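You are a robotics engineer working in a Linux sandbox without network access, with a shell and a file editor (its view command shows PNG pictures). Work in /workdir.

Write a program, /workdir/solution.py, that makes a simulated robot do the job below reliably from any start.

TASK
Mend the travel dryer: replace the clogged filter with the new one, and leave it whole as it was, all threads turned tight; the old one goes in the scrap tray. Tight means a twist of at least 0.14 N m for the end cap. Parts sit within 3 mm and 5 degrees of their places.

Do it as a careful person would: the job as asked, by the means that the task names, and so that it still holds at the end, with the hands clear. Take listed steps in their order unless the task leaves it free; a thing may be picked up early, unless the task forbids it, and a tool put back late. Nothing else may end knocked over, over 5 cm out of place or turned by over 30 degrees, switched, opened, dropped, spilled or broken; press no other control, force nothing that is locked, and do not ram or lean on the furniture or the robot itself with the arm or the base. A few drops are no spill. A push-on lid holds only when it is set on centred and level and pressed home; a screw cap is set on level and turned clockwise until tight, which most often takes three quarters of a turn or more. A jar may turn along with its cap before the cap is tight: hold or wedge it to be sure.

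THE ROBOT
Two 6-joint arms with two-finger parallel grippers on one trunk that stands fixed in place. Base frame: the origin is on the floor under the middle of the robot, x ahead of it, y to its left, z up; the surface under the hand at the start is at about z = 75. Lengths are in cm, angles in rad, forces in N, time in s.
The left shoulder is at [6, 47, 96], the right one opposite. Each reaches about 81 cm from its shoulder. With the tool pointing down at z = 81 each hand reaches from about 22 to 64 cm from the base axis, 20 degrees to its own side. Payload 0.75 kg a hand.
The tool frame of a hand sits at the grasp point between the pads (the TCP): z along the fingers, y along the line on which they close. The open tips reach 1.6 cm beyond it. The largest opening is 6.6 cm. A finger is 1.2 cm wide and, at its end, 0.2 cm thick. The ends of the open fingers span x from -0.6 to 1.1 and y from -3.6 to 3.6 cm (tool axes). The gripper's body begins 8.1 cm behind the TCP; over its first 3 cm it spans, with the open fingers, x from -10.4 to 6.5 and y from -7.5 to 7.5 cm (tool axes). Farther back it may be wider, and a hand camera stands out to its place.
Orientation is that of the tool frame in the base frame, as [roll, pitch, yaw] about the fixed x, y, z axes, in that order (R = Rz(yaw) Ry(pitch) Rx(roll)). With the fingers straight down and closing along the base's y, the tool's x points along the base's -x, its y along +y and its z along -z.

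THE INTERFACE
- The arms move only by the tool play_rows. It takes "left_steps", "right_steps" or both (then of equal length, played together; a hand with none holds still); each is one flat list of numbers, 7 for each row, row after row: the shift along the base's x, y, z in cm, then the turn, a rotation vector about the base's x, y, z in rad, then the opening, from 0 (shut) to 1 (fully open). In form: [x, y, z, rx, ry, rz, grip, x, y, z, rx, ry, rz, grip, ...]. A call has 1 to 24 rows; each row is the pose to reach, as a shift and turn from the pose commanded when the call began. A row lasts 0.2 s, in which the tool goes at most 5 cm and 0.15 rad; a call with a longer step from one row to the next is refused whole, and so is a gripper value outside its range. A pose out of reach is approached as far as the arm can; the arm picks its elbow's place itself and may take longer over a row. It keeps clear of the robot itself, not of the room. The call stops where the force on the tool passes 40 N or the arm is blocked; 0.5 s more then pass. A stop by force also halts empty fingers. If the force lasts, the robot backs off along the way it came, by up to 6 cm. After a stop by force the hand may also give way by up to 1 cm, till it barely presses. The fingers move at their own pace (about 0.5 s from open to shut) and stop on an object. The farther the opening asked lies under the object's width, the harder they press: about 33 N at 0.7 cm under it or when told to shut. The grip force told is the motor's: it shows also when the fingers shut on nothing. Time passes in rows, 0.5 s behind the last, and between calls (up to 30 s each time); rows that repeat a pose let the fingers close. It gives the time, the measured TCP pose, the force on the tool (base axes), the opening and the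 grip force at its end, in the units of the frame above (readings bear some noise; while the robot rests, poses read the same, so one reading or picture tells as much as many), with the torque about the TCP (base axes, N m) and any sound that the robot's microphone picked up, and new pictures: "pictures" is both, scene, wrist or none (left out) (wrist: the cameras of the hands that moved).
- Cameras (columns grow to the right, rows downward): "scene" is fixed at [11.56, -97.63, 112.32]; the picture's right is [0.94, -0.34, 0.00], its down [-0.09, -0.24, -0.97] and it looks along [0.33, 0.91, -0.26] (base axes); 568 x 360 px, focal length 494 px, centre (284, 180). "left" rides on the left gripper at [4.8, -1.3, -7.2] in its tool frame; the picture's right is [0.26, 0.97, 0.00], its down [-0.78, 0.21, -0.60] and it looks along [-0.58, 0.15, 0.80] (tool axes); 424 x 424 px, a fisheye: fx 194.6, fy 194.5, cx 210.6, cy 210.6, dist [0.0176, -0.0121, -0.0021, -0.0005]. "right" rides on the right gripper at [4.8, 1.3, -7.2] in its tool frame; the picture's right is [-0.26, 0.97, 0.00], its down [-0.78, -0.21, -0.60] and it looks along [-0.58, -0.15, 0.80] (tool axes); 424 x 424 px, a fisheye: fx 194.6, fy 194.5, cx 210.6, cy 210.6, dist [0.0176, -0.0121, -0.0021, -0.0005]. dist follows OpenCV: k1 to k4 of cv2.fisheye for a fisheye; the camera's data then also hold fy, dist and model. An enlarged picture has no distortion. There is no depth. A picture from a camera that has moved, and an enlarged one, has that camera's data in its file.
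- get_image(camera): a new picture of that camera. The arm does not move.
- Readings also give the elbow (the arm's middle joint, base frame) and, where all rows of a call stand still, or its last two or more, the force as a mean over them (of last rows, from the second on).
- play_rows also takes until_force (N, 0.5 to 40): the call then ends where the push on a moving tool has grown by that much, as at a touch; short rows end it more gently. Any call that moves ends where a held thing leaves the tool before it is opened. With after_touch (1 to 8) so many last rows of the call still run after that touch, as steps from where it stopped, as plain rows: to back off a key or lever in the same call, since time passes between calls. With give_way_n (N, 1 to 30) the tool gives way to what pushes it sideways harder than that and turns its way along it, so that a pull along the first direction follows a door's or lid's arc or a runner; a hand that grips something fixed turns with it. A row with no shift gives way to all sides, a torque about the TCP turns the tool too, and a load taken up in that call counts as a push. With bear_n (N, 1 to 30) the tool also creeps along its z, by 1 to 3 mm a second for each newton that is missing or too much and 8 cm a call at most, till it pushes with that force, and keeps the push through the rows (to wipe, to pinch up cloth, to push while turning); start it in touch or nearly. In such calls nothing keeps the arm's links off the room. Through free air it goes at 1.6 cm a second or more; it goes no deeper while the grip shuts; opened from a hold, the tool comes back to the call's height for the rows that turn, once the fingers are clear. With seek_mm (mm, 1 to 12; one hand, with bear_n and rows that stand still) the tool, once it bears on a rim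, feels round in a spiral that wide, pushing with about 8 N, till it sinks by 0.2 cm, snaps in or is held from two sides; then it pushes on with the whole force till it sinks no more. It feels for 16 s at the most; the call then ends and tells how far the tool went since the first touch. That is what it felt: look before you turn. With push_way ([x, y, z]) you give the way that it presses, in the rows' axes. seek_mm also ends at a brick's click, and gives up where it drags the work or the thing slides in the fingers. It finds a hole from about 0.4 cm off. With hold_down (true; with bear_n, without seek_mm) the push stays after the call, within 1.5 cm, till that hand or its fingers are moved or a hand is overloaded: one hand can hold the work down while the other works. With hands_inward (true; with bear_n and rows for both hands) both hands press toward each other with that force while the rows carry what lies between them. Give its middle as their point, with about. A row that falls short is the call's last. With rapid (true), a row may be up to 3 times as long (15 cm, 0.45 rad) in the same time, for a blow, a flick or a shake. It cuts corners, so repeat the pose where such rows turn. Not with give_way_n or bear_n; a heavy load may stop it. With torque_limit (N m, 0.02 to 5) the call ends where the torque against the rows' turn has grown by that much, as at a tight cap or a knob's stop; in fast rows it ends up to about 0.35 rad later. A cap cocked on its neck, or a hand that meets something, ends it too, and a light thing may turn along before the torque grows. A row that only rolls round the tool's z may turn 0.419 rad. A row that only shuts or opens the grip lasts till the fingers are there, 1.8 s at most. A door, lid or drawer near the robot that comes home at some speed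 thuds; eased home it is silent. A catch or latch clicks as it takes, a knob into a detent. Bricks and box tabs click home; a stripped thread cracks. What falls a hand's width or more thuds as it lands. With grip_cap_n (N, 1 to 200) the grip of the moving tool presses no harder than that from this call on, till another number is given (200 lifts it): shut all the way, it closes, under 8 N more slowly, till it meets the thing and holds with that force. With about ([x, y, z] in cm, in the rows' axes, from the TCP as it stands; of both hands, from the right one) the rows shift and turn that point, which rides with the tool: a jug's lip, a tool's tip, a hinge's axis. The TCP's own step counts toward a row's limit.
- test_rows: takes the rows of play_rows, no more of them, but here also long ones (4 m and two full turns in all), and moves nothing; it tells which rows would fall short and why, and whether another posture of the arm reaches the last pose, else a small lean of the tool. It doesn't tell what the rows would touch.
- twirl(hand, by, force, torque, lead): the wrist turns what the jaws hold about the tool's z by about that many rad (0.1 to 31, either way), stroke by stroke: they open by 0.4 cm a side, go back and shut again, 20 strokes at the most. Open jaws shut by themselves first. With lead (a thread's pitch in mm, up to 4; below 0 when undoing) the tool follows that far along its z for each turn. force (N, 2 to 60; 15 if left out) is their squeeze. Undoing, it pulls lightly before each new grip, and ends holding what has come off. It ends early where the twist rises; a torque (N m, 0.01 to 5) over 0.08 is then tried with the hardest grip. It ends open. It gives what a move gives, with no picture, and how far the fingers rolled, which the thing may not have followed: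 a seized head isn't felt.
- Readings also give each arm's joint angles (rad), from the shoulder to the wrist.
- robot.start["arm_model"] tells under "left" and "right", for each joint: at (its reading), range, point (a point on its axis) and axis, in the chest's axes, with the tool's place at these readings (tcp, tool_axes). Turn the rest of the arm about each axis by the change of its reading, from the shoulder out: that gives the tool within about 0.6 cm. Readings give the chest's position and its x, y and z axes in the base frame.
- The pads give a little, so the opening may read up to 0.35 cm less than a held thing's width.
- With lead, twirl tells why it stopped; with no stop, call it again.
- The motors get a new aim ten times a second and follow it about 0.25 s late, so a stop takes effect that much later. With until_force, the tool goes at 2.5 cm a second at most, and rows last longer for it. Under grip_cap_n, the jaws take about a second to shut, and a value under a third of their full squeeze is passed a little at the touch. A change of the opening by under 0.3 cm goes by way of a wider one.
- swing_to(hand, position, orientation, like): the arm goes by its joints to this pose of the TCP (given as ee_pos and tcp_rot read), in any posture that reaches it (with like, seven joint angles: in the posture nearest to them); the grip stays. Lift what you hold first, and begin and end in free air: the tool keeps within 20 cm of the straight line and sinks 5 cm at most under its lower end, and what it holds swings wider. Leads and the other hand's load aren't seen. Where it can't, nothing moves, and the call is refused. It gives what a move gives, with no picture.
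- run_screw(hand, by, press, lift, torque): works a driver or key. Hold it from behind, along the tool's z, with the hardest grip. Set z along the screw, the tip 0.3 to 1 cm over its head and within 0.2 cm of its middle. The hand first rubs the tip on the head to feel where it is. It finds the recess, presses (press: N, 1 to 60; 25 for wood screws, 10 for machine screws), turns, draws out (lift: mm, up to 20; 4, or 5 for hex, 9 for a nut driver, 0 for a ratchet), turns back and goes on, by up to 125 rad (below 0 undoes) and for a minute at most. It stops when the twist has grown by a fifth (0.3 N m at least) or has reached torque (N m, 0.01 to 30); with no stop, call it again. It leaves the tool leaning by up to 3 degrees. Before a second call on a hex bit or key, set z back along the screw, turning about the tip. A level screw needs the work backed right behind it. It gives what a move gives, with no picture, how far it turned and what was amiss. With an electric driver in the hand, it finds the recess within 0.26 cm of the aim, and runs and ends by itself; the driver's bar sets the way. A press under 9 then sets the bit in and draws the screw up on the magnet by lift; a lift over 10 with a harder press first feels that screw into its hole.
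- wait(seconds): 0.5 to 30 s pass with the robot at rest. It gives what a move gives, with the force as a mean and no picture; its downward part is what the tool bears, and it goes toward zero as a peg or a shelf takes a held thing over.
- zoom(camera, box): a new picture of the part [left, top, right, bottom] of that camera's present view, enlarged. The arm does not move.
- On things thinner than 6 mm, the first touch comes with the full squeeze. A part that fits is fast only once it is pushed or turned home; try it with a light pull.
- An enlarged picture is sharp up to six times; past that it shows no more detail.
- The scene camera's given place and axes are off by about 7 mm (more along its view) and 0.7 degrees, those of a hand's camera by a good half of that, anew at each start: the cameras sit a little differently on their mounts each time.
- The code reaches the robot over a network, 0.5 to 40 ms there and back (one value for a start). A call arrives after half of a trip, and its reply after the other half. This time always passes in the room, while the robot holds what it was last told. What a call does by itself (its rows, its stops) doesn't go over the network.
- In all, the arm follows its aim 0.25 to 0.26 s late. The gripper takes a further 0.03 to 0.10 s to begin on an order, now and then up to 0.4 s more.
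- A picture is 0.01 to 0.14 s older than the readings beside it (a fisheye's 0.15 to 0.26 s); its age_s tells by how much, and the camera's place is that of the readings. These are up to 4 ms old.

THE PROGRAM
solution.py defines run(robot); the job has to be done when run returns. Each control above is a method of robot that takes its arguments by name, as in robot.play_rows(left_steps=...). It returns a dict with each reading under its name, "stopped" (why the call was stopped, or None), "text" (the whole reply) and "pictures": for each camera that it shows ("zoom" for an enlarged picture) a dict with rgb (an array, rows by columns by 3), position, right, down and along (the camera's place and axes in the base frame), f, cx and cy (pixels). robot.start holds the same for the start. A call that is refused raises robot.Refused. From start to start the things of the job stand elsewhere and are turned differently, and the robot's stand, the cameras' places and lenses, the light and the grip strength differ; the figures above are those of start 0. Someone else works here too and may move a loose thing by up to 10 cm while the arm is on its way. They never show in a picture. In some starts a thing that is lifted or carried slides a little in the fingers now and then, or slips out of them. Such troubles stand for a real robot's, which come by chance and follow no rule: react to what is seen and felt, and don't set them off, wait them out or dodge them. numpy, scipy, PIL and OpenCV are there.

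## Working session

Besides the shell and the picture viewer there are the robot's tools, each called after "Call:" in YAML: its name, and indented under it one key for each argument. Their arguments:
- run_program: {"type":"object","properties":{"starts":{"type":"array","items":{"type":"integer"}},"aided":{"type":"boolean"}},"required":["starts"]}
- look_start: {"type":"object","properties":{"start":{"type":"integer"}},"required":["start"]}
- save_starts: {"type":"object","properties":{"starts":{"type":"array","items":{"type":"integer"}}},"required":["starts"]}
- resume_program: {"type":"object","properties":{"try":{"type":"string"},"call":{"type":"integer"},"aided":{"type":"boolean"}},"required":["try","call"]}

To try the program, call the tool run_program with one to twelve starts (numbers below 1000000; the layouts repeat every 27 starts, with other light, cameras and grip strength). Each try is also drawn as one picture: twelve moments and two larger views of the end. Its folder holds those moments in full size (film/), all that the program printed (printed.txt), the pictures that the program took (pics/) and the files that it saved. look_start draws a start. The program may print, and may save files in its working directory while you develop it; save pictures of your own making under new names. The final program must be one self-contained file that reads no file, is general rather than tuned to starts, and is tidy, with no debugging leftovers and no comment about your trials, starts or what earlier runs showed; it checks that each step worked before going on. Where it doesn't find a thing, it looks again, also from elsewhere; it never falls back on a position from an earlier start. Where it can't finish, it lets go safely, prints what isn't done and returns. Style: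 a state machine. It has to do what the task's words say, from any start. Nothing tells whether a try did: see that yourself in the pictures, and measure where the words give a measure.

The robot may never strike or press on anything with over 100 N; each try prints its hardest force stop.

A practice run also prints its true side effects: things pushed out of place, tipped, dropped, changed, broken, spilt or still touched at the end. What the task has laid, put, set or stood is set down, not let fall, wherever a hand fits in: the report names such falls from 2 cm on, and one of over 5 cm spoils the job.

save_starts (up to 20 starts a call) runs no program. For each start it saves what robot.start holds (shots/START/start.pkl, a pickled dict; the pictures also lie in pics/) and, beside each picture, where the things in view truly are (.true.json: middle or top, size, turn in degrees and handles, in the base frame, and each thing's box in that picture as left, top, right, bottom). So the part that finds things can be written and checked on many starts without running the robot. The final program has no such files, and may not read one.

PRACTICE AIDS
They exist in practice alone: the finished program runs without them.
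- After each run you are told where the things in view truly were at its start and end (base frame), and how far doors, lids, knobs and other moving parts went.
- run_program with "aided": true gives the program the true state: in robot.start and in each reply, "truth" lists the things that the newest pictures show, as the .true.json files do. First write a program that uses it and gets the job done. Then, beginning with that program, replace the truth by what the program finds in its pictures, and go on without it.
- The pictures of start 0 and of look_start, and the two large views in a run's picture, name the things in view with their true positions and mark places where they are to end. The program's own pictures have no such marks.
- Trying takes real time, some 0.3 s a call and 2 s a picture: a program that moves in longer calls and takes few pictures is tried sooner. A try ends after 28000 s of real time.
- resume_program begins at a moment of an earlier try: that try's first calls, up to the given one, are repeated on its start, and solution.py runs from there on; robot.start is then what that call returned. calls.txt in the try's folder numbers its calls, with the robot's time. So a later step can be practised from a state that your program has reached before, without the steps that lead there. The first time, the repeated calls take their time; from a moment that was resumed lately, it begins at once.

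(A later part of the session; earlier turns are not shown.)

Call:
run_program:
  starts: [19005,677239,385991,749601,54082,936308,394959,777523,880016,980970,415132,614393]

```text
start 19005: the program ran to its end; ended at 549 s after 317 calls; force stops 0; side effects: none; picture: runs/050_start19005/film.png
truly, at the start (base frame, cm): cordless travel dryer middle [24.9, 9.6, 83.4], turned -104.0 degrees; new filter middle [31.1, 28.7, 76.5], turned 22.0 degrees; end cap middle [25.8, 13.4, 92.5], turned -104.0 degrees; scrap tray top [34.7, -16.1, 75.4], turned -79.0 degrees; scrap tray middle [34.7, -16.1, 76.4], turned -79.0 degrees; old toothbrush middle [51.0, 6.5, 75.8], turned -10.0 degrees; sponge middle [50.0, 30.0, 76.6]; brush-cleaning rake middle [50.1, 13.0, 75.7], turned 10.0 degrees; hair dryer plug middle [52.8, 52.5, 79.1], turned -90.0 degrees; spray bottle trigger middle [65.3, 54.5, 97.5], turned to -0.0 degrees (shut 0.0, open 20.0)
truly, at the end (base frame, cm): cordless travel dryer middle [23.7, 10.1, 83.4], turned -102.0 degrees; end cap middle [24.5, 13.9, 92.5], turned 28.0 degrees; clogged filter middle [35.0, -15.7, 76.9], turned -54.0 degrees; scrap tray top [34.7, -16.1, 75.4], turned -79.0 degrees; scrap tray middle [34.7, -16.1, 76.4], turned -79.0 degrees; sponge middle [50.0, 30.0, 76.6]; hair dryer plug middle [52.8, 52.5, 79.1], turned -90.0 degrees; brush-cleaning rake middle [50.1, 13.0, 75.7], turned 10.0 degrees; lilac hairbrush middle [55.6, 21.0, 76.4], turned 3.0 degrees; spray bottle trigger middle [65.3, 54.5, 97.5], turned to -0.0 degrees (shut 0.0, open 20.0); plastic cup middle [65.5, 30.0, 80.0], turned -90.0 degrees; old toothbrush middle [51.0, 6.5, 75.8], turned -10.0 degrees
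truly, parts that move: spray bottle trigger turns from 0 (shut) to 20 (open) degrees: -0 at the start, -0 to -0 on the way, -0 at the end; hair dryer switch slides from 0 (shut) to 24 (open) mm: -0 at the start, -0 to -0 on the way, -0 at the end
#317 Done

start 677239: the program ran to its end; ended at 479 s after 263 calls; force stops 0; side effects: none; picture: runs/050_start677239/film.png
truly, at the start (base frame, cm): cordless travel dryer middle [32.6, 9.4, 83.4], turned -86.0 degrees; new filter middle [31.0, 28.5, 76.5], turned 12.0 degrees; end cap middle [32.3, 13.3, 92.5], turned -86.0 degrees; scrap tray top [35.3, -14.0, 75.4], turned -65.0 degrees; sponge middle [50.0, 30.0, 76.6]; spray bottle trigger middle [65.3, 54.5, 97.5], turned to -0.0 degrees (shut 0.0, open 20.0); scrap tray middle [35.3, -14.0, 76.4], turned -65.0 degrees; hair dryer plug middle [52.8, 52.5, 79.1], turned -90.0 degrees; plastic cup middle [65.5, 30.0, 80.0], turned -90.0 degrees; lilac hairbrush middle [55.6, 21.0, 76.4], turned 3.0 degrees; brush-cleaning rake middle [50.1, 13.0, 75.7], turned 10.0 degrees; old toothbrush middle [51.0, 6.5, 75.8], turned -10.0 degrees; spray bottle middle [69.0, 54.5, 88.5], turned 0.0 degrees; hair dryer middle [71.7, 41.2, 78.5], turned -90.0 degrees
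truly, at the end (base frame, cm): cordless travel dryer middle [31.9, 10.0, 83.4], turned -84.0 degrees; end cap middle [31.5, 13.9, 92.5], turned 62.0 degrees; clogged filter middle [35.7, -13.8, 76.9], turned -135.0 degrees; scrap tray top [35.3, -14.0, 75.4], turned -65.0 degrees; scrap tray middle [35.3, -14.0, 76.4], turned -65.0 degrees; sponge middle [50.0, 30.0, 76.6]; hair dryer plug middle [52.8, 52.5, 79.1], turned -90.0 degrees; brush-cleaning rake middle [50.1, 13.0, 75.7], turned 10.0 degrees; lilac hairbrush middle [55.6, 21.0, 76.4], turned 3.0 degrees; spray bottle trigger middle [65.3, 54.5, 97.5], turned to -0.0 degrees (shut 0.0, open 20.0); dryer leaflet middle [66.5, -18.5, 88.3], turned -90.0 degrees; plastic cup middle [65.5, 30.0, 80.0], turned -90.0 degrees; old toothbrush middle [51.0, 6.5, 75.8], turned -10.0 degrees
truly, parts that move: spray bottle trigger turns from 0 (shut) to 20 (open) degrees: -0 at the start, -0 to -0 on the way, -0 at the end; hair dryer switch slides from 0 (shut) to 24 (open) mm: -0 at the start, -0 to -0 on the way, -0 at the end
#263 Done

start 385991: the program ran to its end; ended at 517 s after 285 calls; force stops 0; side effects: none; picture: runs/050_start385991/film.png
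truly, at the start (base frame, cm): cordless travel dryer middle [32.2, 12.9, 83.4], turned -55.0 degrees; new filter middle [41.6, 40.0, 76.5], turned 177.0 degrees; end cap middle [30.0, 16.1, 92.5], turned -55.0 degrees; scrap tray top [33.9, -10.6, 75.4], turned -110.0 degrees; pink hairbrush middle [67.9, -51.8, 76.4], turned -5.0 degrees; mint hairbrush middle [67.6, -39.8, 76.4], turned 6.0 degrees; top right table drawer middle [40.6, -49.4, 61.9], slid to 0.0 (shut 0.0, open 34.4); long hair tangle middle [72.4, -51.7, 78.2]; sponge middle [55.0, 35.0, 76.6]; round hair tangle middle [75.6, -38.8, 78.2]
truly, at the end (base frame, cm): cordless travel dryer middle [31.2, 13.5, 83.4], turned -54.0 degrees; end cap middle [28.9, 16.6, 92.5], turned 56.0 degrees; clogged filter middle [33.8, -10.3, 76.9], turned -36.0 degrees; scrap tray top [33.9, -10.6, 75.4], turned -110.0 degrees; scrap tray middle [33.9, -10.6, 76.4], turned -110.0 degrees; sponge middle [55.0, 35.0, 76.6]; brush-cleaning rake middle [55.1, 18.0, 75.7], turned 10.0 degrees
truly, parts that move: top right table drawer slides from 0 (shut) to 344 (open) mm: 0 at the start, 0 to 0 on the way, 0 at the end; top left table drawer slides from 0 (shut) to 344 (open) mm: 0 at the start, 0 to 0 on the way, 0 at the end; centre table drawer slides from 0 (shut) to 344 (open) mm: 0 at the start, 0 to 0 on the way, 0 at the end; spray bottle trigger turns from 0 (shut) to 20 (open) degrees: -0 at the start, -0 to -0 on the way, -0 at the end; hair dryer switch slides from 0 (shut) to 24 (open) mm: -0 at the start, -0 to -0 on the way, -0 at the end
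#285 Done

start 749601: the program ran to its end; ended at 541 s after 311 calls; force stops 0; side effects: none; picture: runs/050_start749601/film.png
truly, at the start (base frame, cm): cordless travel dryer middle [28.4, 1.4, 83.4], turned -80.0 degrees; new filter middle [37.6, 24.1, 76.5], turned -123.0 degrees; end cap middle [27.7, 5.2, 92.5], turned -80.0 degrees; scrap tray top [39.0, -20.8, 75.4], turned -61.0 degrees; scrap tray middle [39.0, -20.8, 76.4], turned -61.0 degrees; old toothbrush middle [51.0, -3.5, 75.8], turned -10.0 degrees; brush-cleaning rake middle [50.1, 3.0, 75.7], turned 10.0 degrees; sponge middle [50.0, 20.0, 76.6]; lilac hairbrush middle [55.6, 11.0, 76.4], turned 3.0 degrees; hair dryer plug middle [52.8, 42.5, 79.1], turned -90.0 degrees
truly, at the end (base frame, cm): cordless travel dryer middle [28.1, 1.8, 83.4], turned -79.0 degrees; end cap middle [27.4, 5.6, 92.5], turned 30.0 degrees; clogged filter middle [38.9, -19.6, 76.9], turned -124.0 degrees; scrap tray top [39.0, -20.8, 75.4], turned -61.0 degrees; scrap tray middle [39.0, -20.8, 76.4], turned -61.0 degrees; hair dryer plug middle [52.8, 42.5, 79.1], turned -90.0 degrees; sponge middle [50.0, 20.0, 76.6]; spray bottle trigger middle [65.3, 44.5, 97.5], turned to -0.0 degrees (shut 0.0, open 20.0); dryer leaflet middle [66.5, -28.5, 88.3], turned -90.0 degrees
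truly, parts that move: spray bottle trigger turns from 0 (shut) to 20 (open) degrees: -0 at the start, -0 to -0 on the way, -0 at the end; hair dryer switch slides from 0 (shut) to 24 (open) mm: -0 at the start, -0 to -0 on the way, -0 at the end
#311 Done

start 54082: the program ran to its end; ended at 513 s after 287 calls; force stops 0; side effects: none; picture: runs/050_start54082/film.png
truly, at the start (base frame, cm): cordless travel dryer middle [29.1, -0.6, 83.4], turned -128.0 degrees; new filter middle [26.1, 15.6, 76.5], turned -76.0 degrees; end cap middle [31.5, 2.5, 92.5], turned -128.0 degrees; scrap tray top [31.1, -22.4, 75.4], turned -68.0 degrees; sponge middle [50.0, 20.0, 76.6]; scrap tray middle [31.1, -22.4, 76.4], turned -68.0 degrees; brush-cleaning rake middle [50.1, 3.0, 75.7], turned 10.0 degrees; lilac hairbrush middle [55.6, 11.0, 76.4], turned 3.0 degrees; old toothbrush middle [51.0, -3.5, 75.8], turned -10.0 degrees; hair dryer plug middle [52.8, 42.5, 79.1], turned -90.0 degrees; plastic cup middle [65.5, 20.0, 80.0], turned -90.0 degrees
truly, at the end (base frame, cm): cordless travel dryer middle [28.6, -0.2, 83.4], turned -126.0 degrees; end cap middle [30.9, 3.0, 92.5], turned -7.0 degrees; clogged filter middle [31.5, -22.0, 76.9], turned -67.0 degrees; scrap tray top [31.1, -22.4, 75.4], turned -68.0 degrees; scrap tray middle [31.1, -22.4, 76.4], turned -68.0 degrees; hair dryer plug middle [52.8, 42.5, 79.1], turned -90.0 degrees; sponge middle [50.0, 20.0, 76.6]; dryer leaflet middle [66.5, -28.5, 88.3], turned -90.0 degrees
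truly, parts that move: spray bottle trigger turns from 0 (shut) to 20 (open) degrees: -0 at the start, -0 to -0 on the way, -0 at the end; hair dryer switch slides from 0 (shut) to 24 (open) mm: -0 at the start, -0 to -0 on the way, -0 at the end
#287 Done

start 936308: the program ran to its end; ended at 519 s after 281 calls; force stops 0; side effects: none; picture: runs/050_start936308/film.png
truly, at the start (base frame, cm): cordless travel dryer middle [31.8, 2.6, 83.4], turned -101.0 degrees; new filter middle [40.5, 24.9, 76.5], turned 145.0 degrees; end cap middle [32.5, 6.5, 92.5], turned -101.0 degrees; scrap tray top [35.5, -21.3, 75.4], turned -122.0 degrees; scrap tray middle [35.5, -21.3, 76.4], turned -122.0 degrees; sponge middle [50.0, 20.0, 76.6]; brush-cleaning rake middle [50.1, 3.0, 75.7], turned 10.0 degrees; old toothbrush middle [51.0, -3.5, 75.8], turned -10.0 degrees; lilac hairbrush middle [55.6, 11.0, 76.4], turned 3.0 degrees; hair dryer plug middle [52.8, 42.5, 79.1], turned -90.0 degrees; plastic cup middle [65.5, 20.0, 80.0], turned -90.0 degrees; spray bottle trigger middle [65.3, 44.5, 97.5], turned to -0.0 degrees (shut 0.0, open 20.0)
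truly, at the end (base frame, cm): cordless travel dryer middle [31.1, 3.0, 83.4], turned -100.0 degrees; end cap middle [31.8, 6.9, 92.5], turned 4.0 degrees; clogged filter middle [36.4, -21.0, 76.9], turned -75.0 degrees; scrap tray top [35.5, -21.3, 75.4], turned -122.0 degrees; scrap tray middle [35.5, -21.3, 76.4], turned -122.0 degrees; hair dryer plug middle [52.8, 42.5, 79.1], turned -90.0 degrees; sponge middle [50.0, 20.0, 76.6]; spray bottle trigger middle [65.3, 44.5, 97.5], turned to -0.0 degrees (shut 0.0, open 20.0); dryer leaflet middle [66.5, -28.5, 88.3], turned -90.0 degrees
truly, parts that move: spray bottle trigger turns from 0 (shut) to 20 (open) degrees: -0 at the start, -0 to -0 on the way, -0 at the end; hair dryer switch slides from 0 (shut) to 24 (open) mm: -0 at the start, -0 to -0 on the way, -0 at the end
#281 Done

start 394959: the program ran to its end; ended at 521 s after 294 calls; force stops 0; side effects: none; picture: runs/050_start394959/film.png
truly, at the start (base frame, cm): cordless travel dryer middle [28.7, -2.5, 83.4], turned -131.0 degrees; new filter middle [37.1, 15.0, 76.5], turned 44.0 degrees; end cap middle [31.3, 0.4, 92.5], turned -131.0 degrees; scrap tray top [31.5, -26.4, 75.4], turned -114.0 degrees; scrap tray middle [31.5, -26.4, 76.4], turned -114.0 degrees; old toothbrush middle [51.0, -3.5, 75.8], turned -10.0 degrees; brush-cleaning rake middle [50.1, 3.0, 75.7], turned 10.0 degrees; dryer leaflet middle [66.5, -28.5, 88.3], turned -90.0 degrees; sponge middle [50.0, 20.0, 76.6]
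truly, at the end (base frame, cm): cordless travel dryer middle [28.4, -2.2, 83.4], turned -129.0 degrees; end cap middle [30.8, 0.8, 92.5], turned -35.0 degrees; clogged filter middle [31.6, -26.6, 76.9], turned -85.0 degrees; scrap tray top [31.5, -26.4, 75.4], turned -114.0 degrees; scrap tray middle [31.5, -26.4, 76.4], turned -114.0 degrees; hair dryer plug middle [52.8, 42.5, 79.1], turned -90.0 degrees; sponge middle [50.0, 20.0, 76.6]; dryer leaflet middle [66.5, -28.5, 88.3], turned -90.0 degrees
truly, parts that move: spray bottle trigger turns from 0 (shut) to 20 (open) degrees: -0 at the start, -0 to -0 on the way, -0 at the end; hair dryer switch slides from 0 (shut) to 24 (open) mm: -0 at the start, -0 to -0 on the way, -0 at the end
#294 Done

start 777523: the program ran to its end; ended at 512 s after 280 calls; force stops 0; side effects: none; picture: runs/050_start777523/film.png
truly, at the start (base frame, cm): cordless travel dryer middle [33.2, 4.5, 83.4], turned -66.0 degrees; new filter middle [37.3, 31.8, 76.5], turned 52.0 degrees; end cap middle [31.6, 8.1, 92.5], turned -66.0 degrees; scrap tray top [47.2, -17.0, 75.4], turned -77.0 degrees; scrap tray middle [47.2, -17.0, 76.4], turned -77.0 degrees; old toothbrush middle [56.0, 1.5, 75.8], turned -10.0 degrees; brush-cleaning rake middle [55.1, 8.0, 75.7], turned 10.0 degrees; sponge middle [55.0, 25.0, 76.6]
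truly, at the end (base frame, cm): cordless travel dryer middle [31.9, 4.9, 83.4], turned -65.0 degrees; end cap middle [30.2, 8.4, 92.5], turned 24.0 degrees; clogged filter middle [48.0, -15.7, 76.9], turned -93.0 degrees; scrap tray top [47.2, -17.0, 75.4], turned -77.0 degrees; scrap tray middle [47.2, -17.0, 76.4], turned -77.0 degrees; sponge middle [55.0, 25.0, 76.6]; hair dryer plug middle [57.8, 47.5, 79.1], turned -90.0 degrees
truly, parts that move: spray bottle trigger turns from 0 (shut) to 20 (open) degrees: -0 at the start, -0 to -0 on the way, -0 at the end; top left table drawer slides from 0 (shut) to 344 (open) mm: 0 at the start, 0 to 0 on the way, 0 at the end; hair dryer switch slides from 0 (shut) to 24 (open) mm: -0 at the start, -0 to -0 on the way, -0 at the end; centre table drawer slides from 0 (shut) to 344 (open) mm: 0 at the start, 0 to 0 on the way, 0 at the end
#280 Done

start 880016: the program ran to its end; ended at 581 s after 332 calls; force stops 0; side effects: none; picture: runs/050_start880016/film.png
truly, at the start (base frame, cm): cordless travel dryer middle [32.9, 7.0, 83.4], turned -39.0 degrees; new filter middle [30.6, 21.7, 76.5], turned -97.0 degrees; end cap middle [29.9, 9.5, 92.5], turned -39.0 degrees; scrap tray top [30.5, -14.8, 75.4], turned -75.0 degrees; scrap tray middle [30.5, -14.8, 76.4], turned -75.0 degrees; old toothbrush middle [56.0, 6.5, 75.8], turned -10.0 degrees; brush-cleaning rake middle [55.1, 13.0, 75.7], turned 10.0 degrees
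truly, at the end (base frame, cm): cordless travel dryer middle [33.6, 7.4, 83.4], turned -42.0 degrees; new filter middle [30.7, 9.9, 91.9], turned -120.0 degrees; mesh cage middle [39.3, 25.1, 75.9], turned -74.0 degrees; end cap middle [34.6, 33.4, 76.7], turned 117.0 degrees; clogged filter middle [30.6, -14.5, 76.9], turned -16.0 degrees; scrap tray top [30.5, -14.8, 75.4], turned -75.0 degrees; scrap tray middle [30.5, -14.8, 76.4], turned -75.0 degrees; sponge middle [55.0, 30.0, 76.6]; brush-cleaning rake middle [55.1, 13.0, 75.7], turned 10.0 degrees; hair dryer plug middle [57.8, 52.5, 79.1], turned -90.0 degrees
truly, parts that move: top left table drawer slides from 0 (shut) to 344 (open) mm: 0 at the start, 0 to 0 on the way, 0 at the end; centre table drawer slides from 0 (shut) to 344 (open) mm: 0 at the start, 0 to 0 on the way, 0 at the end; spray bottle trigger turns from 0 (shut) to 20 (open) degrees: -0 at the start, -0 to -0 on the way, -0 at the end; middle left table drawer slides from 0 (shut) to 344 (open) mm: 0 at the start, 0 to 0 on the way, 0 at the end; hair dryer switch slides from 0 (shut) to 24 (open) mm: -0 at the start, -0 to -0 on the way, -0 at the end
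#169 Trouble: the new filter is not under the left hand
#255 Trouble: the mesh cage is not under the left hand
#289 Trouble: the mesh cage is not under the left hand
#326 Trouble: the mesh cage is not under the left hand
#332 Not done: put in the new filter and the mesh cage, and turn the end cap tight; take the hands clear

start 980970: the program ran to its end; ended at 521 s after 278 calls; force stops 0; side effects: none; picture: runs/050_start980970/film.png
truly, at the start (base frame, cm): cordless travel dryer middle [33.0, 9.4, 83.4], turned -96.0 degrees; new filter middle [38.8, 30.1, 76.5], turned 75.0 degrees; end cap middle [33.4, 13.3, 92.5], turned -96.0 degrees; scrap tray top [31.2, -14.6, 75.4], turned -80.0 degrees; sponge middle [50.0, 25.0, 76.6]; hair dryer plug middle [52.8, 47.5, 79.1], turned -90.0 degrees; spray bottle trigger middle [65.3, 49.5, 97.5], turned to -0.0 degrees (shut 0.0, open 20.0); mint hairbrush middle [62.6, -49.8, 76.4], turned 6.0 degrees; flat hair tangle middle [66.7, -49.5, 78.2]; lilac hairbrush middle [55.6, 16.0, 76.4], turned 3.0 degrees; brush-cleaning rake middle [50.1, 8.0, 75.7], turned 10.0 degrees; plastic cup middle [65.5, 25.0, 80.0], turned -90.0 degrees; pink hairbrush middle [62.9, -61.8, 76.4], turned -5.0 degrees; round hair tangle middle [70.6, -48.8, 78.2]; long hair tangle middle [67.4, -61.7, 78.2]; dryer leaflet middle [66.5, -23.5, 88.3], turned -90.0 degrees
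truly, at the end (base frame, cm): cordless travel dryer middle [32.0, 10.0, 83.4], turned -94.0 degrees; end cap middle [32.2, 13.9, 92.5], turned 14.0 degrees; clogged filter middle [31.2, -14.3, 76.9], turned -57.0 degrees; scrap tray top [31.2, -14.6, 75.4], turned -80.0 degrees; scrap tray middle [31.2, -14.6, 76.4], turned -80.0 degrees; sponge middle [50.0, 25.0, 76.6]; hair dryer plug middle [52.8, 47.5, 79.1], turned -90.0 degrees; spray bottle trigger middle [65.3, 49.5, 97.5], turned to -0.0 degrees (shut 0.0, open 20.0); dryer leaflet middle [66.5, -23.5, 88.3], turned -90.0 degrees; brush-cleaning rake middle [50.1, 8.0, 75.7], turned 10.0 degrees; lilac hairbrush middle [55.6, 16.0, 76.4], turned 3.0 degrees
truly, parts that move: spray bottle trigger turns from 0 (shut) to 20 (open) degrees: -0 at the start, -0 to -0 on the way, -0 at the end; hair dryer switch slides from 0 (shut) to 24 (open) mm: -0 at the start, -0 to -0 on the way, -0 at the end
#278 Done

start 415132: the program ran to its end; ended at 555 s after 296 calls; force stops 0; side effects: none; picture: runs/050_start415132/film.png
truly, at the start (base frame, cm): cordless travel dryer middle [27.2, -5.5, 83.4], turned -74.0 degrees; new filter middle [29.4, 9.8, 76.5], turned -176.0 degrees; end cap middle [26.1, -1.8, 92.5], turned -74.0 degrees; scrap tray top [31.3, -28.3, 75.4], turned -118.0 degrees; scrap tray middle [31.3, -28.3, 76.4], turned -118.0 degrees; old toothbrush middle [51.0, -8.5, 75.8], turned -10.0 degrees; brush-cleaning rake middle [50.1, -2.0, 75.7], turned 10.0 degrees; sponge middle [50.0, 15.0, 76.6]; lilac hairbrush middle [55.6, 6.0, 76.4], turned 3.0 degrees
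truly, at the end (base frame, cm): cordless travel dryer middle [26.7, -5.0, 83.4], turned -73.0 degrees; end cap middle [25.5, -1.3, 92.5], turned 42.0 degrees; clogged filter middle [31.3, -28.0, 76.9], turned -30.0 degrees; scrap tray top [31.3, -28.3, 75.4], turned -118.0 degrees; scrap tray middle [31.3, -28.3, 76.4], turned -118.0 degrees; hair dryer plug middle [52.8, 37.5, 79.1], turned -90.0 degrees; sponge middle [50.0, 15.0, 76.6]; old toothbrush middle [51.0, -8.5, 75.8], turned -10.0 degrees; dryer leaflet middle [68.4, -33.6, 88.3], turned -89.0 degrees
truly, parts that move: spray bottle trigger turns from 0 (shut) to 20 (open) degrees: -0 at the start, -0 to -0 on the way, -0 at the end; centre table drawer slides from 0 (shut) to 344 (open) mm: 0 at the start, 0 to 0 on the way, 0 at the end; top right table drawer slides from 0 (shut) to 344 (open) mm: 0 at the start, 0 to 0 on the way, 0 at the end; hair dryer switch slides from 0 (shut) to 24 (open) mm: -0 at the start, -0 to -0 on the way, -0 at the end
#296 Done

start 614393: the program ran to its end; ended at 525 s after 284 calls; force stops 0; side effects: none; picture: runs/050_start614393/film.png
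truly, at the start (base frame, cm): cordless travel dryer middle [35.3, 5.1, 83.4], turned -96.0 degrees; new filter middle [31.2, 22.5, 76.5], turned -141.0 degrees; end cap middle [35.7, 9.0, 92.5], turned -96.0 degrees; scrap tray top [43.1, -17.5, 75.4], turned -104.0 degrees; scrap tray middle [43.1, -17.5, 76.4], turned -104.0 degrees; old toothbrush middle [56.0, 1.5, 75.8], turned -10.0 degrees; brush-cleaning rake middle [55.1, 8.0, 75.7], turned 10.0 degrees
truly, at the end (base frame, cm): cordless travel dryer middle [34.5, 5.7, 83.4], turned -94.0 degrees; end cap middle [34.8, 9.6, 92.5], turned 29.0 degrees; clogged filter middle [43.5, -17.7, 76.9], turned -147.0 degrees; scrap tray top [43.1, -17.5, 75.4], turned -104.0 degrees; scrap tray middle [43.1, -17.5, 76.4], turned -104.0 degrees; sponge middle [55.0, 25.0, 76.6]
truly, parts that move: spray bottle trigger turns from 0 (shut) to 20 (open) degrees: -0 at the start, -0 to -0 on the way, -0 at the end; top left table drawer slides from 0 (shut) to 344 (open) mm: 0 at the start, 0 to 0 on the way, 0 at the end; centre table drawer slides from 0 (shut) to 344 (open) mm: 0 at the start, 0 to 0 on the way, 0 at the end; middle left table drawer slides from 0 (shut) to 344 (open) mm: 0 at the start, 0 to 0 on the way, 0 at the end; top right table drawer slides from 0 (shut) to 344 (open) mm: 0 at the start, 0 to 0 on the way, 0 at the end; hair dryer switch slides from 0 (shut) to 24 (open) mm: -0 at the start, -0 to -0 on the way, -0 at the end
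#284 Done
```

```bash
cd /workdir; grep -n "" runs/050_start880016/debug.txt | sed -n '/insert_new_filter/,$p' | cut -c1-190 | head -150
```

```text
116:insert_new_filter #149 t=272
117:hold #149 t=272
118:    travel #149 r False [ 30. -32. 107.] [ 30. -32. 107.] short -25.4 gap 28.9 at [ 31. -14.  77.   2.]
119:    #150 t=275 r swing_to p=[42.31 -4.22 94.67] F=[-9.6, -5.0, 0.7] T=[-0.12, 0.03, 0.09] w=6.53 gf=0.2 j6=-2.138 
120:  #153 see dryer: [30.88 10.34 92.59] d=[ 0.15 -0.25  0.97] tilt=[-0.2  2. ] share=0.74 yaw=-42 
121:  #153 see dryer: [30.89 10.3  92.6 ] d=[-0.38 -0.8   0.98] tilt=[0.2 2.4] share=0.72 yaw=-42 
122:    lean right [-0.2 -5.1 -0. ] [30.86 10.44 93.12]
123:  #155 see dryer: [30.96 10.16 93.23] d=[ 0.1  -0.28  0.1 ] tilt=[ 0.2 -0.4] share=0.56 yaw=-43 
124:  #155 see dryer: [30.96 10.16 93.23] d=[-0.45 -0.79  0.11] tilt=[ 0.2 -0.4] share=0.57 yaw=-43 
125:    #159 t=293 r {'grip_cap_n': 200} p=[39.12  2.42 88.52] F=[11.2, 8.2, 0.3] T=[-0.18, 0.08, 0.21] w=3.07 gf=32.7 j6=-2.159 
126:topmost #159 t=293
127:    travel #160 l False [ 30.  32. 108.] [30. 11. 99.] short -0.3 gap 3.8 at [31. 11. 91.  3.]
128:  #162 see empty neck: [31.29 10.52 91.18] d=[ 0.29  0.11 -0.44] tilt=[1.1 1.8] share=0.89 
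129:    travel #165 l False [29. 11. 99.] [ 29.  11. 101.] [ 30.  25. 101.] [30. 25. 84.] short -0.3 gap 3.6 at [31. 11. 91.  3.]
130:  #167 see new filter: [31.04 22.11 77.83] d=[ 0.16 -0.05 -0.17] tilt=[2.9 2.1] share=0.84 
131:    lean left [-5.1  0.2 -0.1] [31.36 22.35 77.77]
132:  #169 see new filter: [31.67 22.48 78.34] d=[0.31 0.13 0.57] tilt=[1.1 0.1] share=0.06 
133:Trouble: the new filter is not under the left hand
134:recover #169 t=306
135:    travel #172 l False [31. 22. 85.] [ 30.  32. 107.] short -0.3 gap 3.1 at [31. 11. 86.  3.]
136:release #172 t=314
137:    #176 t=322 r swing_to p=[ 30.16 -31.97 106.47] F=[6.3, 2.3, 3.2] T=[0.01, 0.11, 0.12] w=6.6 gf=0.0 j6=0.515 
138:    travel #178 r False [ 30. -32. 111.] [ 30. -32. 107.] short -25.4 gap 28.9 at [ 31. -14.  77.   2.]
139:take_stock #178 t=326
140:find_dryer #178 t=326
141:    travel #179 l False [ 30.  32. 107.] [ 30.  20. 109.] short -10.2 gap 13.7 at [31. 11. 91.  3.]
142:  #181 see dryer: [31.17 11.17 92.46] d=[-1.83 -0.83  0.66] tilt=[ 0.4 -1.2] share=0.63 yaw=-43 
143:  #181 see dryer: [30.94 11.32 93.5 ] d=[-2.71 -1.05  1.7 ] tilt=[-0.9 -0.7] share=0.48 yaw=-66 
144:  #181 see dryer: [31.17 11.17 92.45] d=[-1.24 -0.37  0.65] tilt=[ 0.4 -1.2] share=0.63 yaw=-43 
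145:inspect #181 t=328
146:topmost #181 t=328
147:    travel #182 l False [ 30.  20. 109.] [30. 11. 99.] short -0.3 gap 3.8 at [31. 11. 91.  3.]
148:  #184 see empty neck: [31.22 10.58 91.16] d=[ 0.22  0.04 -0.46] tilt=[1.2 1.6] share=0.99 
149:insert_new_filter #184 t=336
150:hold #184 t=336
151:    travel #185 l False [30. 11. 99.] [ 30.  32. 107.] short -0.3 gap 3.4 at [31. 11. 91.  3.]
152:    travel #185 r False [ 30. -32. 107.] [ 30. -32. 107.] short -25.4 gap 28.9 at [ 31. -14.  77.   2.]
153:    #186 t=342 r swing_to p=[42.68 -4.14 94.52] F=[-14.3, -7.6, 1.4] T=[-0.18, -0.01, -0.07] w=6.6 gf=0.0 j6=-2.091 
154:  #189 see dryer: [30.9  10.44 93.05] d=[-0.32 -0.15  1.43] tilt=[-0.3 -0.1] share=0.83 yaw=-43 
155:  #189 see dryer: [30.9  10.43 93.06] d=[-0.87 -0.66  1.43] tilt=[-0.4 -0.2] share=0.81 yaw=-43 
156:    lean right [-0.5 -4.9 -0. ] [30.88 10.43 93.09]
157:  #192 see dryer: [31.07 10.21 93.2 ] d=[ 0.19 -0.21  0.11] tilt=[-0.4  0.5] share=0.69 yaw=-44 
158:  #192 see dryer: [31.19 10.03 93.12] d=[-0.24 -0.9   0.03] tilt=[-1.5  2. ] share=0.46 yaw=-45 
159:  #192 see dryer: [31.31  9.87 93.24] d=[0.9  0.02 0.15] tilt=[0.3 0.1] share=0.41 yaw=-33 
160:  #192 see dryer: [30.88 10.51 93.2 ] d=[-1.31 -0.91  0.11] tilt=[-0.1  0.3] share=0.41 yaw=-58 
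161:  #192 see dryer: [29.62  8.96 93.31] d=[-0.35 -0.11  0.22] tilt=[2.4 0.7] share=0.36 yaw=-33 
162:    #195 t=363 r {'grip_cap_n': 200} p=[39.13  2.36 88.81] F=[-3.5, -3.0, -0.1] T=[0.05, -0.02, -0.07] w=3.11 gf=32.8 j6=-2.18 
163:topmost #195 t=363
164:    travel #196 l False [ 30.  32. 108.] [30. 11. 99.] short -0.3 gap 3.8 at [31. 11. 91.  3.]
165:  #198 see empty neck: [31.27 10.6  91.18] d=[ 0.23  0.11 -0.45] tilt=[1.1 1.8] share=0.90 
166:    travel #200 l False [30. 11. 99.] [31. 22. 99.] [31. 22. 84.] short -0.2 gap 2.3 at [31. 11. 91.  3.]
167:  #202 see new filter: [30.58 19.19 78.37] d=[-0.11 -0.54  0.6 ] tilt=[-0.5  0.4] share=0.10 
168:  #203 see new filter: [31.43 18.41 76.47] d=[ 0.24 -0.13 -1.3 ] tilt=[-1.9 -0.4] share=0.19 
169:  #204 see new filter: [33.57 24.76 78.39] d=[ 0.18 -0.3   0.62] tilt=[-0.8  0.1] share=0.05 
170:find_part #204 t=372 left new filter
171:    travel #205 l False [31. 23. 84.] [ 30.  31. 109.] short -0.3 gap 2.7 at [31. 11. 91.  3.]
172:  #207 see new filter: [23.57 17.29 78.46] d=[-0.05  0.08  0.46] tilt=[3.7 1.8] share=0.79 
173:    travel #208 l False [ 31.  31. 109.] [24. 17. 84.] short -0.1 gap 1.1 at [31. 11. 91.  3.]
174:  #210 see new filter: [26.   17.71 77.66] d=[ 0.23  0.09 -0.34] tilt=[1.5 2.1] share=0.84 
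175:    lean left [-5.1  1.6 -0. ] [26.18 17.97 77.73]
176:  #212 see new filter: [25.88 18.07 77.62] d=[-0.3  0.1 -0.1] tilt=[0.7 0.1] share=0.82 
177:  #214 see new filter: [25.85 18.05 77.64] d=[-0.04 -0.02  0.01] tilt=[ 0.3 -0. ] share=0.80 
178:  #216 see new filter: [25.79 18.11 77.65] d=[-0.07  0.06  0.  ] tilt=[0.2 0. ] share=0.76 
179:  #218 see new filter: [25.72 18.12 77.68] d=[-0.07  0.01  0.03] tilt=[0.3 0.2] share=0.68 
180:  #220 see new filter: [25.7  18.13 77.6 ] d=[-0.02  0.01 -0.08] tilt=[0.3 0.1] share=0.72 
181:  #222 see new filter: [25.74 18.14 77.6 ] d=[0.04 0.01 0.01] tilt=[0.2 0.1] share=0.75 
182:    #223 t=401 l {'grip_cap_n': 32} p=[25.93 18.28 78.16] F=[-0.1, -2.0, -0.3] T=[0.08, -0.07, -0.18] w=3.99 gf=33.4 j6=1.288 
183:put_on_dryer #224 t=403
184:hold #224 t=403
185:    travel #226 l True [26. 18. 82.] [26. 18. 98.] [31. 11. 98.] short -0.0 gap -0.6 at [31. 11. 89.  3.]
186:  #227 see new filter: [31.17 10.67 97.71] d=[0.01 0.01 0.  ] tilt=[0.5 0.1] share=0.71 
187:  #227 see new filter: [31.17 10.67 97.71] d=[0.01 0.01 0.6 ] tilt=[0.5 0.1] share=0.71 
188:  #227 see new filter: [30.87 10.35 96.56] d=[-0.3  -0.3  -0.75] tilt=[9.5 4.1] share=0.51 
189:  #227 see new filter: [31.24 10.7  97.68] d=[0.08 0.05 0.38] tilt=[2.1 0.8] share=0.60 
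190:    load True [0.21 0.01 0.55] [-0.4 -0.2] 3.99
191:  #227 see dryer's neck: [31.82 10.49 91.62] d=[ 0.56 -0.11  0.  ] tilt=[0. 0.] share=1.00 
192:  #229 see new filter: [31.94 10.18 95.79] d=[-0. -0. -0.] tilt=[-0.   0.1] share=0.80 
193:    load True [0.21 0.01 0.55] [-0.4 -0.4] 3.99
194:  #229 see dryer's neck: [31.87 10.55 91.62] d=[0.05 0.06 0.  ] tilt=[0. 0.] share=1.00 
195:    off [ 0.07 -0.38  1.17] [-0.   0.1] F [ 1.6 -4.4  1.7]
196:  #231 see new filter: [31.89 10.78 94.82] d=[-0.  0. -0.] tilt=[ 0.4 -0.4] share=0.75 
197:    load True [0.21 0.01 0.56] [-0.4 -0.3] 3.99
198:  #231 see dryer's neck: [31.82 10.67 91.62] d=[-0.05  0.12  0.  ] tilt=[0. 0.] share=1.00 
199:    off [0.06 0.13 0.2 ] [ 0.4 -0.4] F [ 1.5 -1.  -0.6]
200:  #233 see new filter: [31.96 10.69 94.99] d=[ 0. -0.  0.] tilt=[-0.1  0.2] share=0.80 
201:    load True [0.2  0.01 0.56] [-0.4 -0.3] 3.99
202:  #233 see dryer's neck: [31.84 10.64 91.62] d=[ 0.02 -0.03  0.  ] tilt=[0. 0.] share=1.00 
203:    off [0.13 0.04 0.37] [-0.1  0.2] F [ 3.7 -5.9 -0.3]
204:  #235 see new filter: [31.75 10.62 95.2 ] d=[-0. -0.  0.] tilt=[ 0. -0.] share=0.81 
205:    load True [0.21 0.01 0.56] [-0.4 -0.3] 3.99
206:  #235 see dryer's neck: [31.84 10.61 91.62] d=[ 0.   -0.03  0.  ] tilt=[0. 0.] share=1.00 
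207:    off [-0.09  0.    0.58] [ 0. -0.] F [-1.1  1.5 -0.8]
208:  #237 see filter in the neck: [31.84 10.73 93.73] d=[-0. -0.  0.] tilt=[0.1 0. ] share=0.79 
209:    load True [0.21 0.01 0.55] [-0.5 -0.3] 3.99
210:  #237 see dryer's neck: [31.86 10.68 91.63] d=[0.02 0.07 0.  ] tilt=[0. 0.] share=1.00 
211:    off [-0.03  0.04 -0.9 ] [0.1 0. ] F [-1.7  4.5 -2. ]
212:    #238 t=427 l {'bear_n': 5, 'push_way': [0, 0, -1]} p=[32.11 10.67 93.68] F=[-0.9, 3.2, 6.1] T=[-0.14, 0.12, -0.06] w=3.99 gf=33.0 j6=1.025 
213:  #241 see filter in the neck: [31.91 10.67 93.03] d=[ 0.05 -0.01 -0.19] tilt=[1.6 1.7] share=0.82 
214:put_cage_back #241 t=430
215:    travel #244 l False [32. 11. 95.] [32. 11. 97.] [40. 26. 97.] [40. 26. 83.] short -0.3 gap 2.8 at [32. 11. 89.  3.]
216:  #246 see mesh cage: [39.42 25.42 76.77] d=[-0.08  0.03 -0.09] tilt=[-3.7  0.6] share=0.59 
217:  #247 see mesh cage: [40.51 25.22 76.98] d=[-0.69 -0.08  0.11] tilt=[-0.3  1.1] share=0.08 
218:find_part #247 t=438 left mesh cage
219:    travel #248 l False [40. 26. 83.] [ 39.  35. 109.] short -0.3 gap 3.8 at [40. 26. 76.  3.]
220:  #250 see mesh cage: [37.22 24.57 77.01] d=[ 0.25 -0.1   0.11] tilt=[3.7 5.1] share=0.63 
221:    travel #251 l False [ 40.  35. 109.] [37. 25. 83.] short -0.3 gap 3.8 at [37. 25. 76.  3.]
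222:  #253 see mesh cage: [39.81 25.21 76.44] d=[ 0.41 -0.03 -0.46] tilt=[3.7 2. ] share=0.87 
223:    lean left [-5.2 -0.6 -0.1] [40.23 25.45 76.67]
224:  #255 see mesh cage: [39.87 25.59 76.61] d=[-0.36  0.15 -0.06] tilt=[-1.8  0.5] share=0.55 
225:Trouble: the mesh cage is not under the left hand
226:recover #255 t=452
227:    travel #258 l False [40. 25. 84.] [ 30.  32. 107.] short -1.4 gap 4.9 at [40. 25. 76.  3.]
228:release #258 t=460
229:    #262 t=468 r swing_to p=[ 30.17 -31.93 106.46] F=[6.4, 2.7, 2.9] T=[0.07, -0.05, 0.08] w=6.59 gf=0.0 j6=0.518 
230:    travel #264 r False [ 30. -32. 111.] [ 30. -32. 107.] short -25.4 gap 28.9 at [ 31. -14.  77.   2.]
231:take_stock #264 t=473
232:find_dryer #264 t=473
233:    travel #265 l False [ 31.  32. 107.] [ 31.  20. 109.] short -10.2 gap 13.7 at [32. 11. 91.  3.]
234:  #267 see dryer: [31.8  11.26 93.39] d=[-2.2  -0.74  1.59] tilt=[-1.  -0.6] share=0.74 yaw=-43 
235:  #267 see dryer: [31.71 11.27 93.53] d=[-2.94 -1.11  1.73] tilt=[-1.7 -0.7] share=0.47 yaw=-64 
236:  #267 see dryer: [31.8  11.26 93.37] d=[-1.61 -0.28  1.57] tilt=[-1.  -0.6] share=0.74 yaw=-43 
237:inspect #267 t=475
238:topmost #267 t=475
239:    travel #268 l False [ 31.  20. 109.] [31. 11. 99.] short -0.3 gap 3.8 at [32. 11. 91.  3.]
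240:  #270 see empty neck: [31.6  10.49 91.93] d=[-0.74  0.03  0.31] tilt=[1.  1.7] share=0.49 
241:  #271 see empty neck: [30.77 10.41 93.31] d=[-0.32  0.4   1.68] tilt=[-2.  -0.4] share=0.43 
242:  #272 see empty neck: [29.63 10.04 92.47] d=[-0.11 -0.06  0.84] tilt=[-3.6 -2.2] share=0.17 
243:  #273 see filter in the neck: [31.79 10.5  93.02] d=[ 0.17  0.07 -0.2 ] tilt=[1.7 1.8] share=0.83 
244:put_cage_back #273 t=482
245:    travel #276 l False [30. 11. 99.] [ 30.  11. 101.] [ 40.  25. 101.] [40. 25. 83.] short -0.3 gap 3.3 at [32. 10. 91.  3.]
246:  #278 see mesh cage: [39.57 25.34 76.66] d=[-0.08 -0.02 -0.01] tilt=[-1.4 -2.7] share=0.49 
247:  #279 see mesh cage: [42.1  29.29 76.78] d=[0.2  0.26 0.11] tilt=[ 3.3 -2.4] share=0.08 
248:find_part #279 t=493 left mesh cage
249:    travel #280 l False [40. 26. 83.] [ 39.  34. 109.] short -0.3 gap 3.5 at [40. 25. 76.  3.]
250:  #282 see mesh cage: [37.29 24.63 77.  ] d=[ 0.04 -0.12  0.1 ] tilt=[3.6 5.5] share=0.61 
251:    travel #283 l False [ 40.  34. 109.] [37. 25. 83.] short -0.3 gap 3.8 at [37. 25. 76.  3.]
252:  #285 see mesh cage: [39.73 25.23 76.35] d=[ 0.35 -0.06 -0.55] tilt=[-0.   1.9] share=0.61 
253:    lean left [-5.4  3.1  0.1] [39.73 25.45 76.36]
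254:  #287 see mesh cage: [39.82 25.53 76.57] d=[0.09 0.08 0.21] tilt=[4.  0.3] share=0.84 
255:  #289 see mesh cage: [39.82 25.55 76.6 ] d=[-0.1   0.01  0.01] tilt=[0.3 0. ] share=0.60 
256:Trouble: the mesh cage is not under the left hand
257:recover #289 t=509
258:    travel #292 l False [40. 26. 84.] [ 30.  32. 107.] short -1.3 gap 4.8 at [40. 25. 75.  3.]
259:    travel #295 r False [ 30. -32. 112.] [ 30. -32. 107.] short -25.4 gap 28.9 at [ 31. -14.  77.   2.]
260:take_stock #295 t=522
261:find_dryer #295 t=522
262:    travel #296 l False [ 31.  31. 107.] [ 31.  19. 109.] short -10.2 gap 13.7 at [32. 10. 91.  3.]
263:  #298 see dryer: [31.67 10.99 92.21] d=[-2.33 -1.01  0.41] tilt=[ 0.7 -0.8] share=0.62 yaw=-44 
264:  #298 see dryer: [31.68 10.99 92.2 ] d=[-2.97 -1.38  0.4 ] tilt=[ 0.7 -0.8] share=0.59 yaw=-44 
265:inspect #298 t=524
```

View /workdir/runs/050_start880016/film.png

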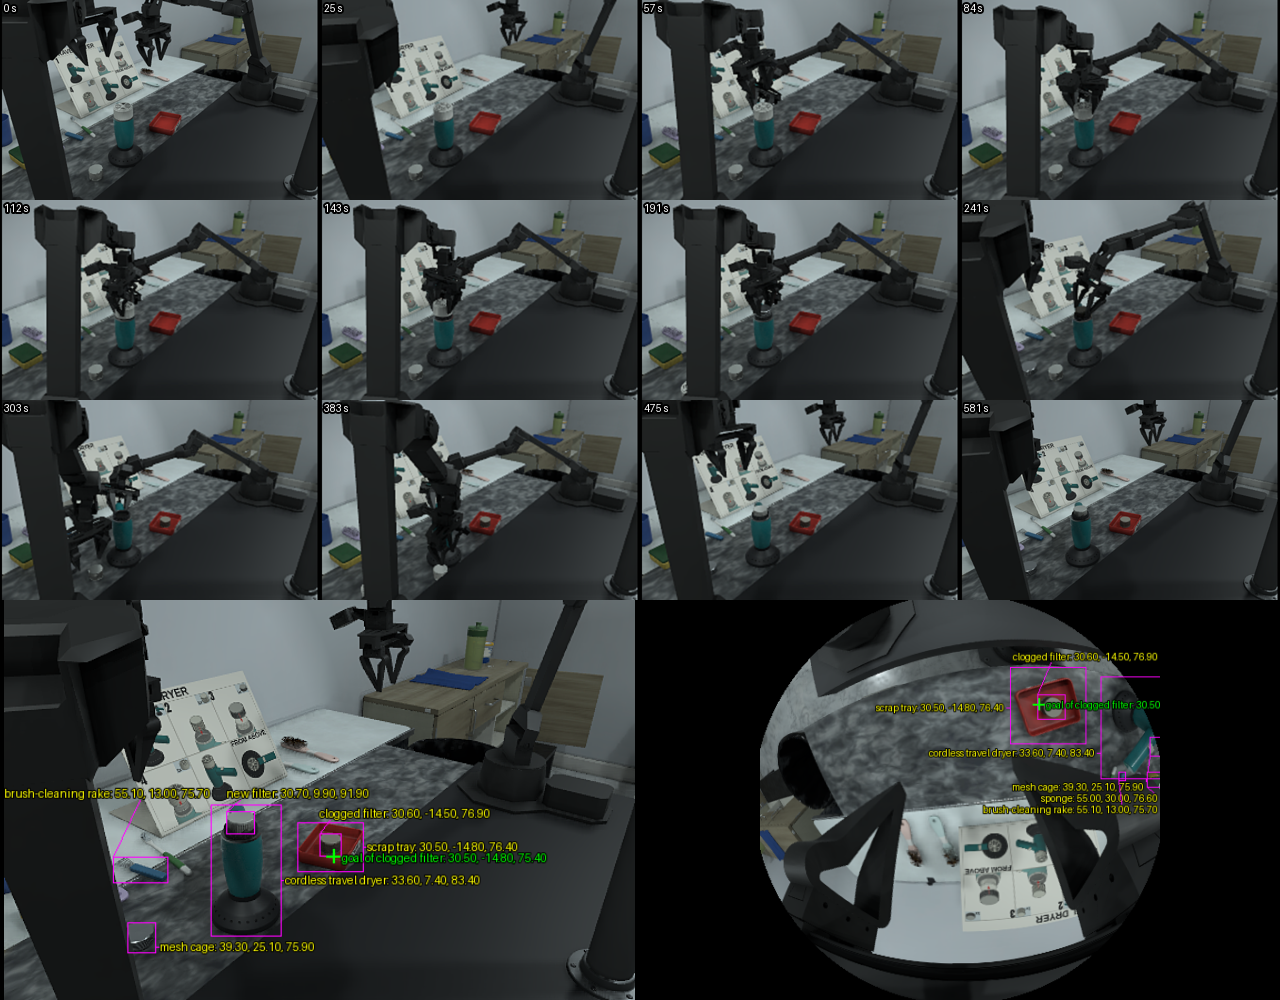

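```bash
cd /workdir; cat tools/fits.py | head -40; python tools/fits.py 4 380 050s880016:246 050s880016:253 050s880016:255 050s880016:278 050s880016:285 050s880016:287 050s880016:289 050s880016:250
```

```text
#!/usr/bin/env python3
"""fits.py cols size run:n[.k] ... [-r] [-f]: draws logged fits (call number n, k-th fit of it; default the best); -r raw; -f refit"""
exec(open('/workdir/tools/dev.py').read())
THINGS={t.name:t for t in globals().values() if isinstance(t,Thing)}
THINGS['rim']=Ring('rim',2.35,0)
_L={}
def loadlog(run):
    if run not in _L: _L[run]=pickle.load(open(sorted(glob.glob(f'/workdir/runs/{run}/log.pkl') or glob.glob(f'/workdir/runs/{run}*/log.pkl'))[0],'rb'))
    return _L[run]
def loadfits(run): return loadlog(run)['fits']
def pic_of(f):
    d=dict(f['data']); d['rgb']=cv2.imdecode(f['png'],1); return Picture(d,f['place'],f['axes'])
def pick(spec):
    run,n=spec.split(':'); run=run.replace('s','_start') if '_' not in run else run
    near=min((f['n'] for f in loadfits(run)),key=lambda m:abs(m-int(n.split('.')[0])))
    fs=[f for f in loadfits(run) if f['n']==near]
    return fs[int(n.split('.')[1])] if '.' in n else max(fs,key=lambda f:f['fit'][2])
if __name__=='__main__':
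    a=sys.argv[1:]; raw='-r' in a; refit='-f' in a; a=[x for x in a if x[0]!='-']
    cols=int(a[0]); size=int(a[1]); ims=[]; lab=[]
    for spec in a[2:]:
        f=pick(spec); p=pic_of(f); th=THINGS[f['thing']]; pos,rot,sh=f['fit']
        if refit:
            r=measure(p,th,*f['args']); pos,rot,sh=r.position,r.rotation,r.share
        e=uncovered(p,th.edges(p,pos,rot),*f['args'][4])
        ims.append(draw(p,[] if raw else [e],size/p.rgb.shape[1])); lab.append(f"{spec} {f['thing']} {sh:.2f} {np.degrees(rot[:2,2]).round(1)}")
    sheet(ims,cols,labels=lab)
```

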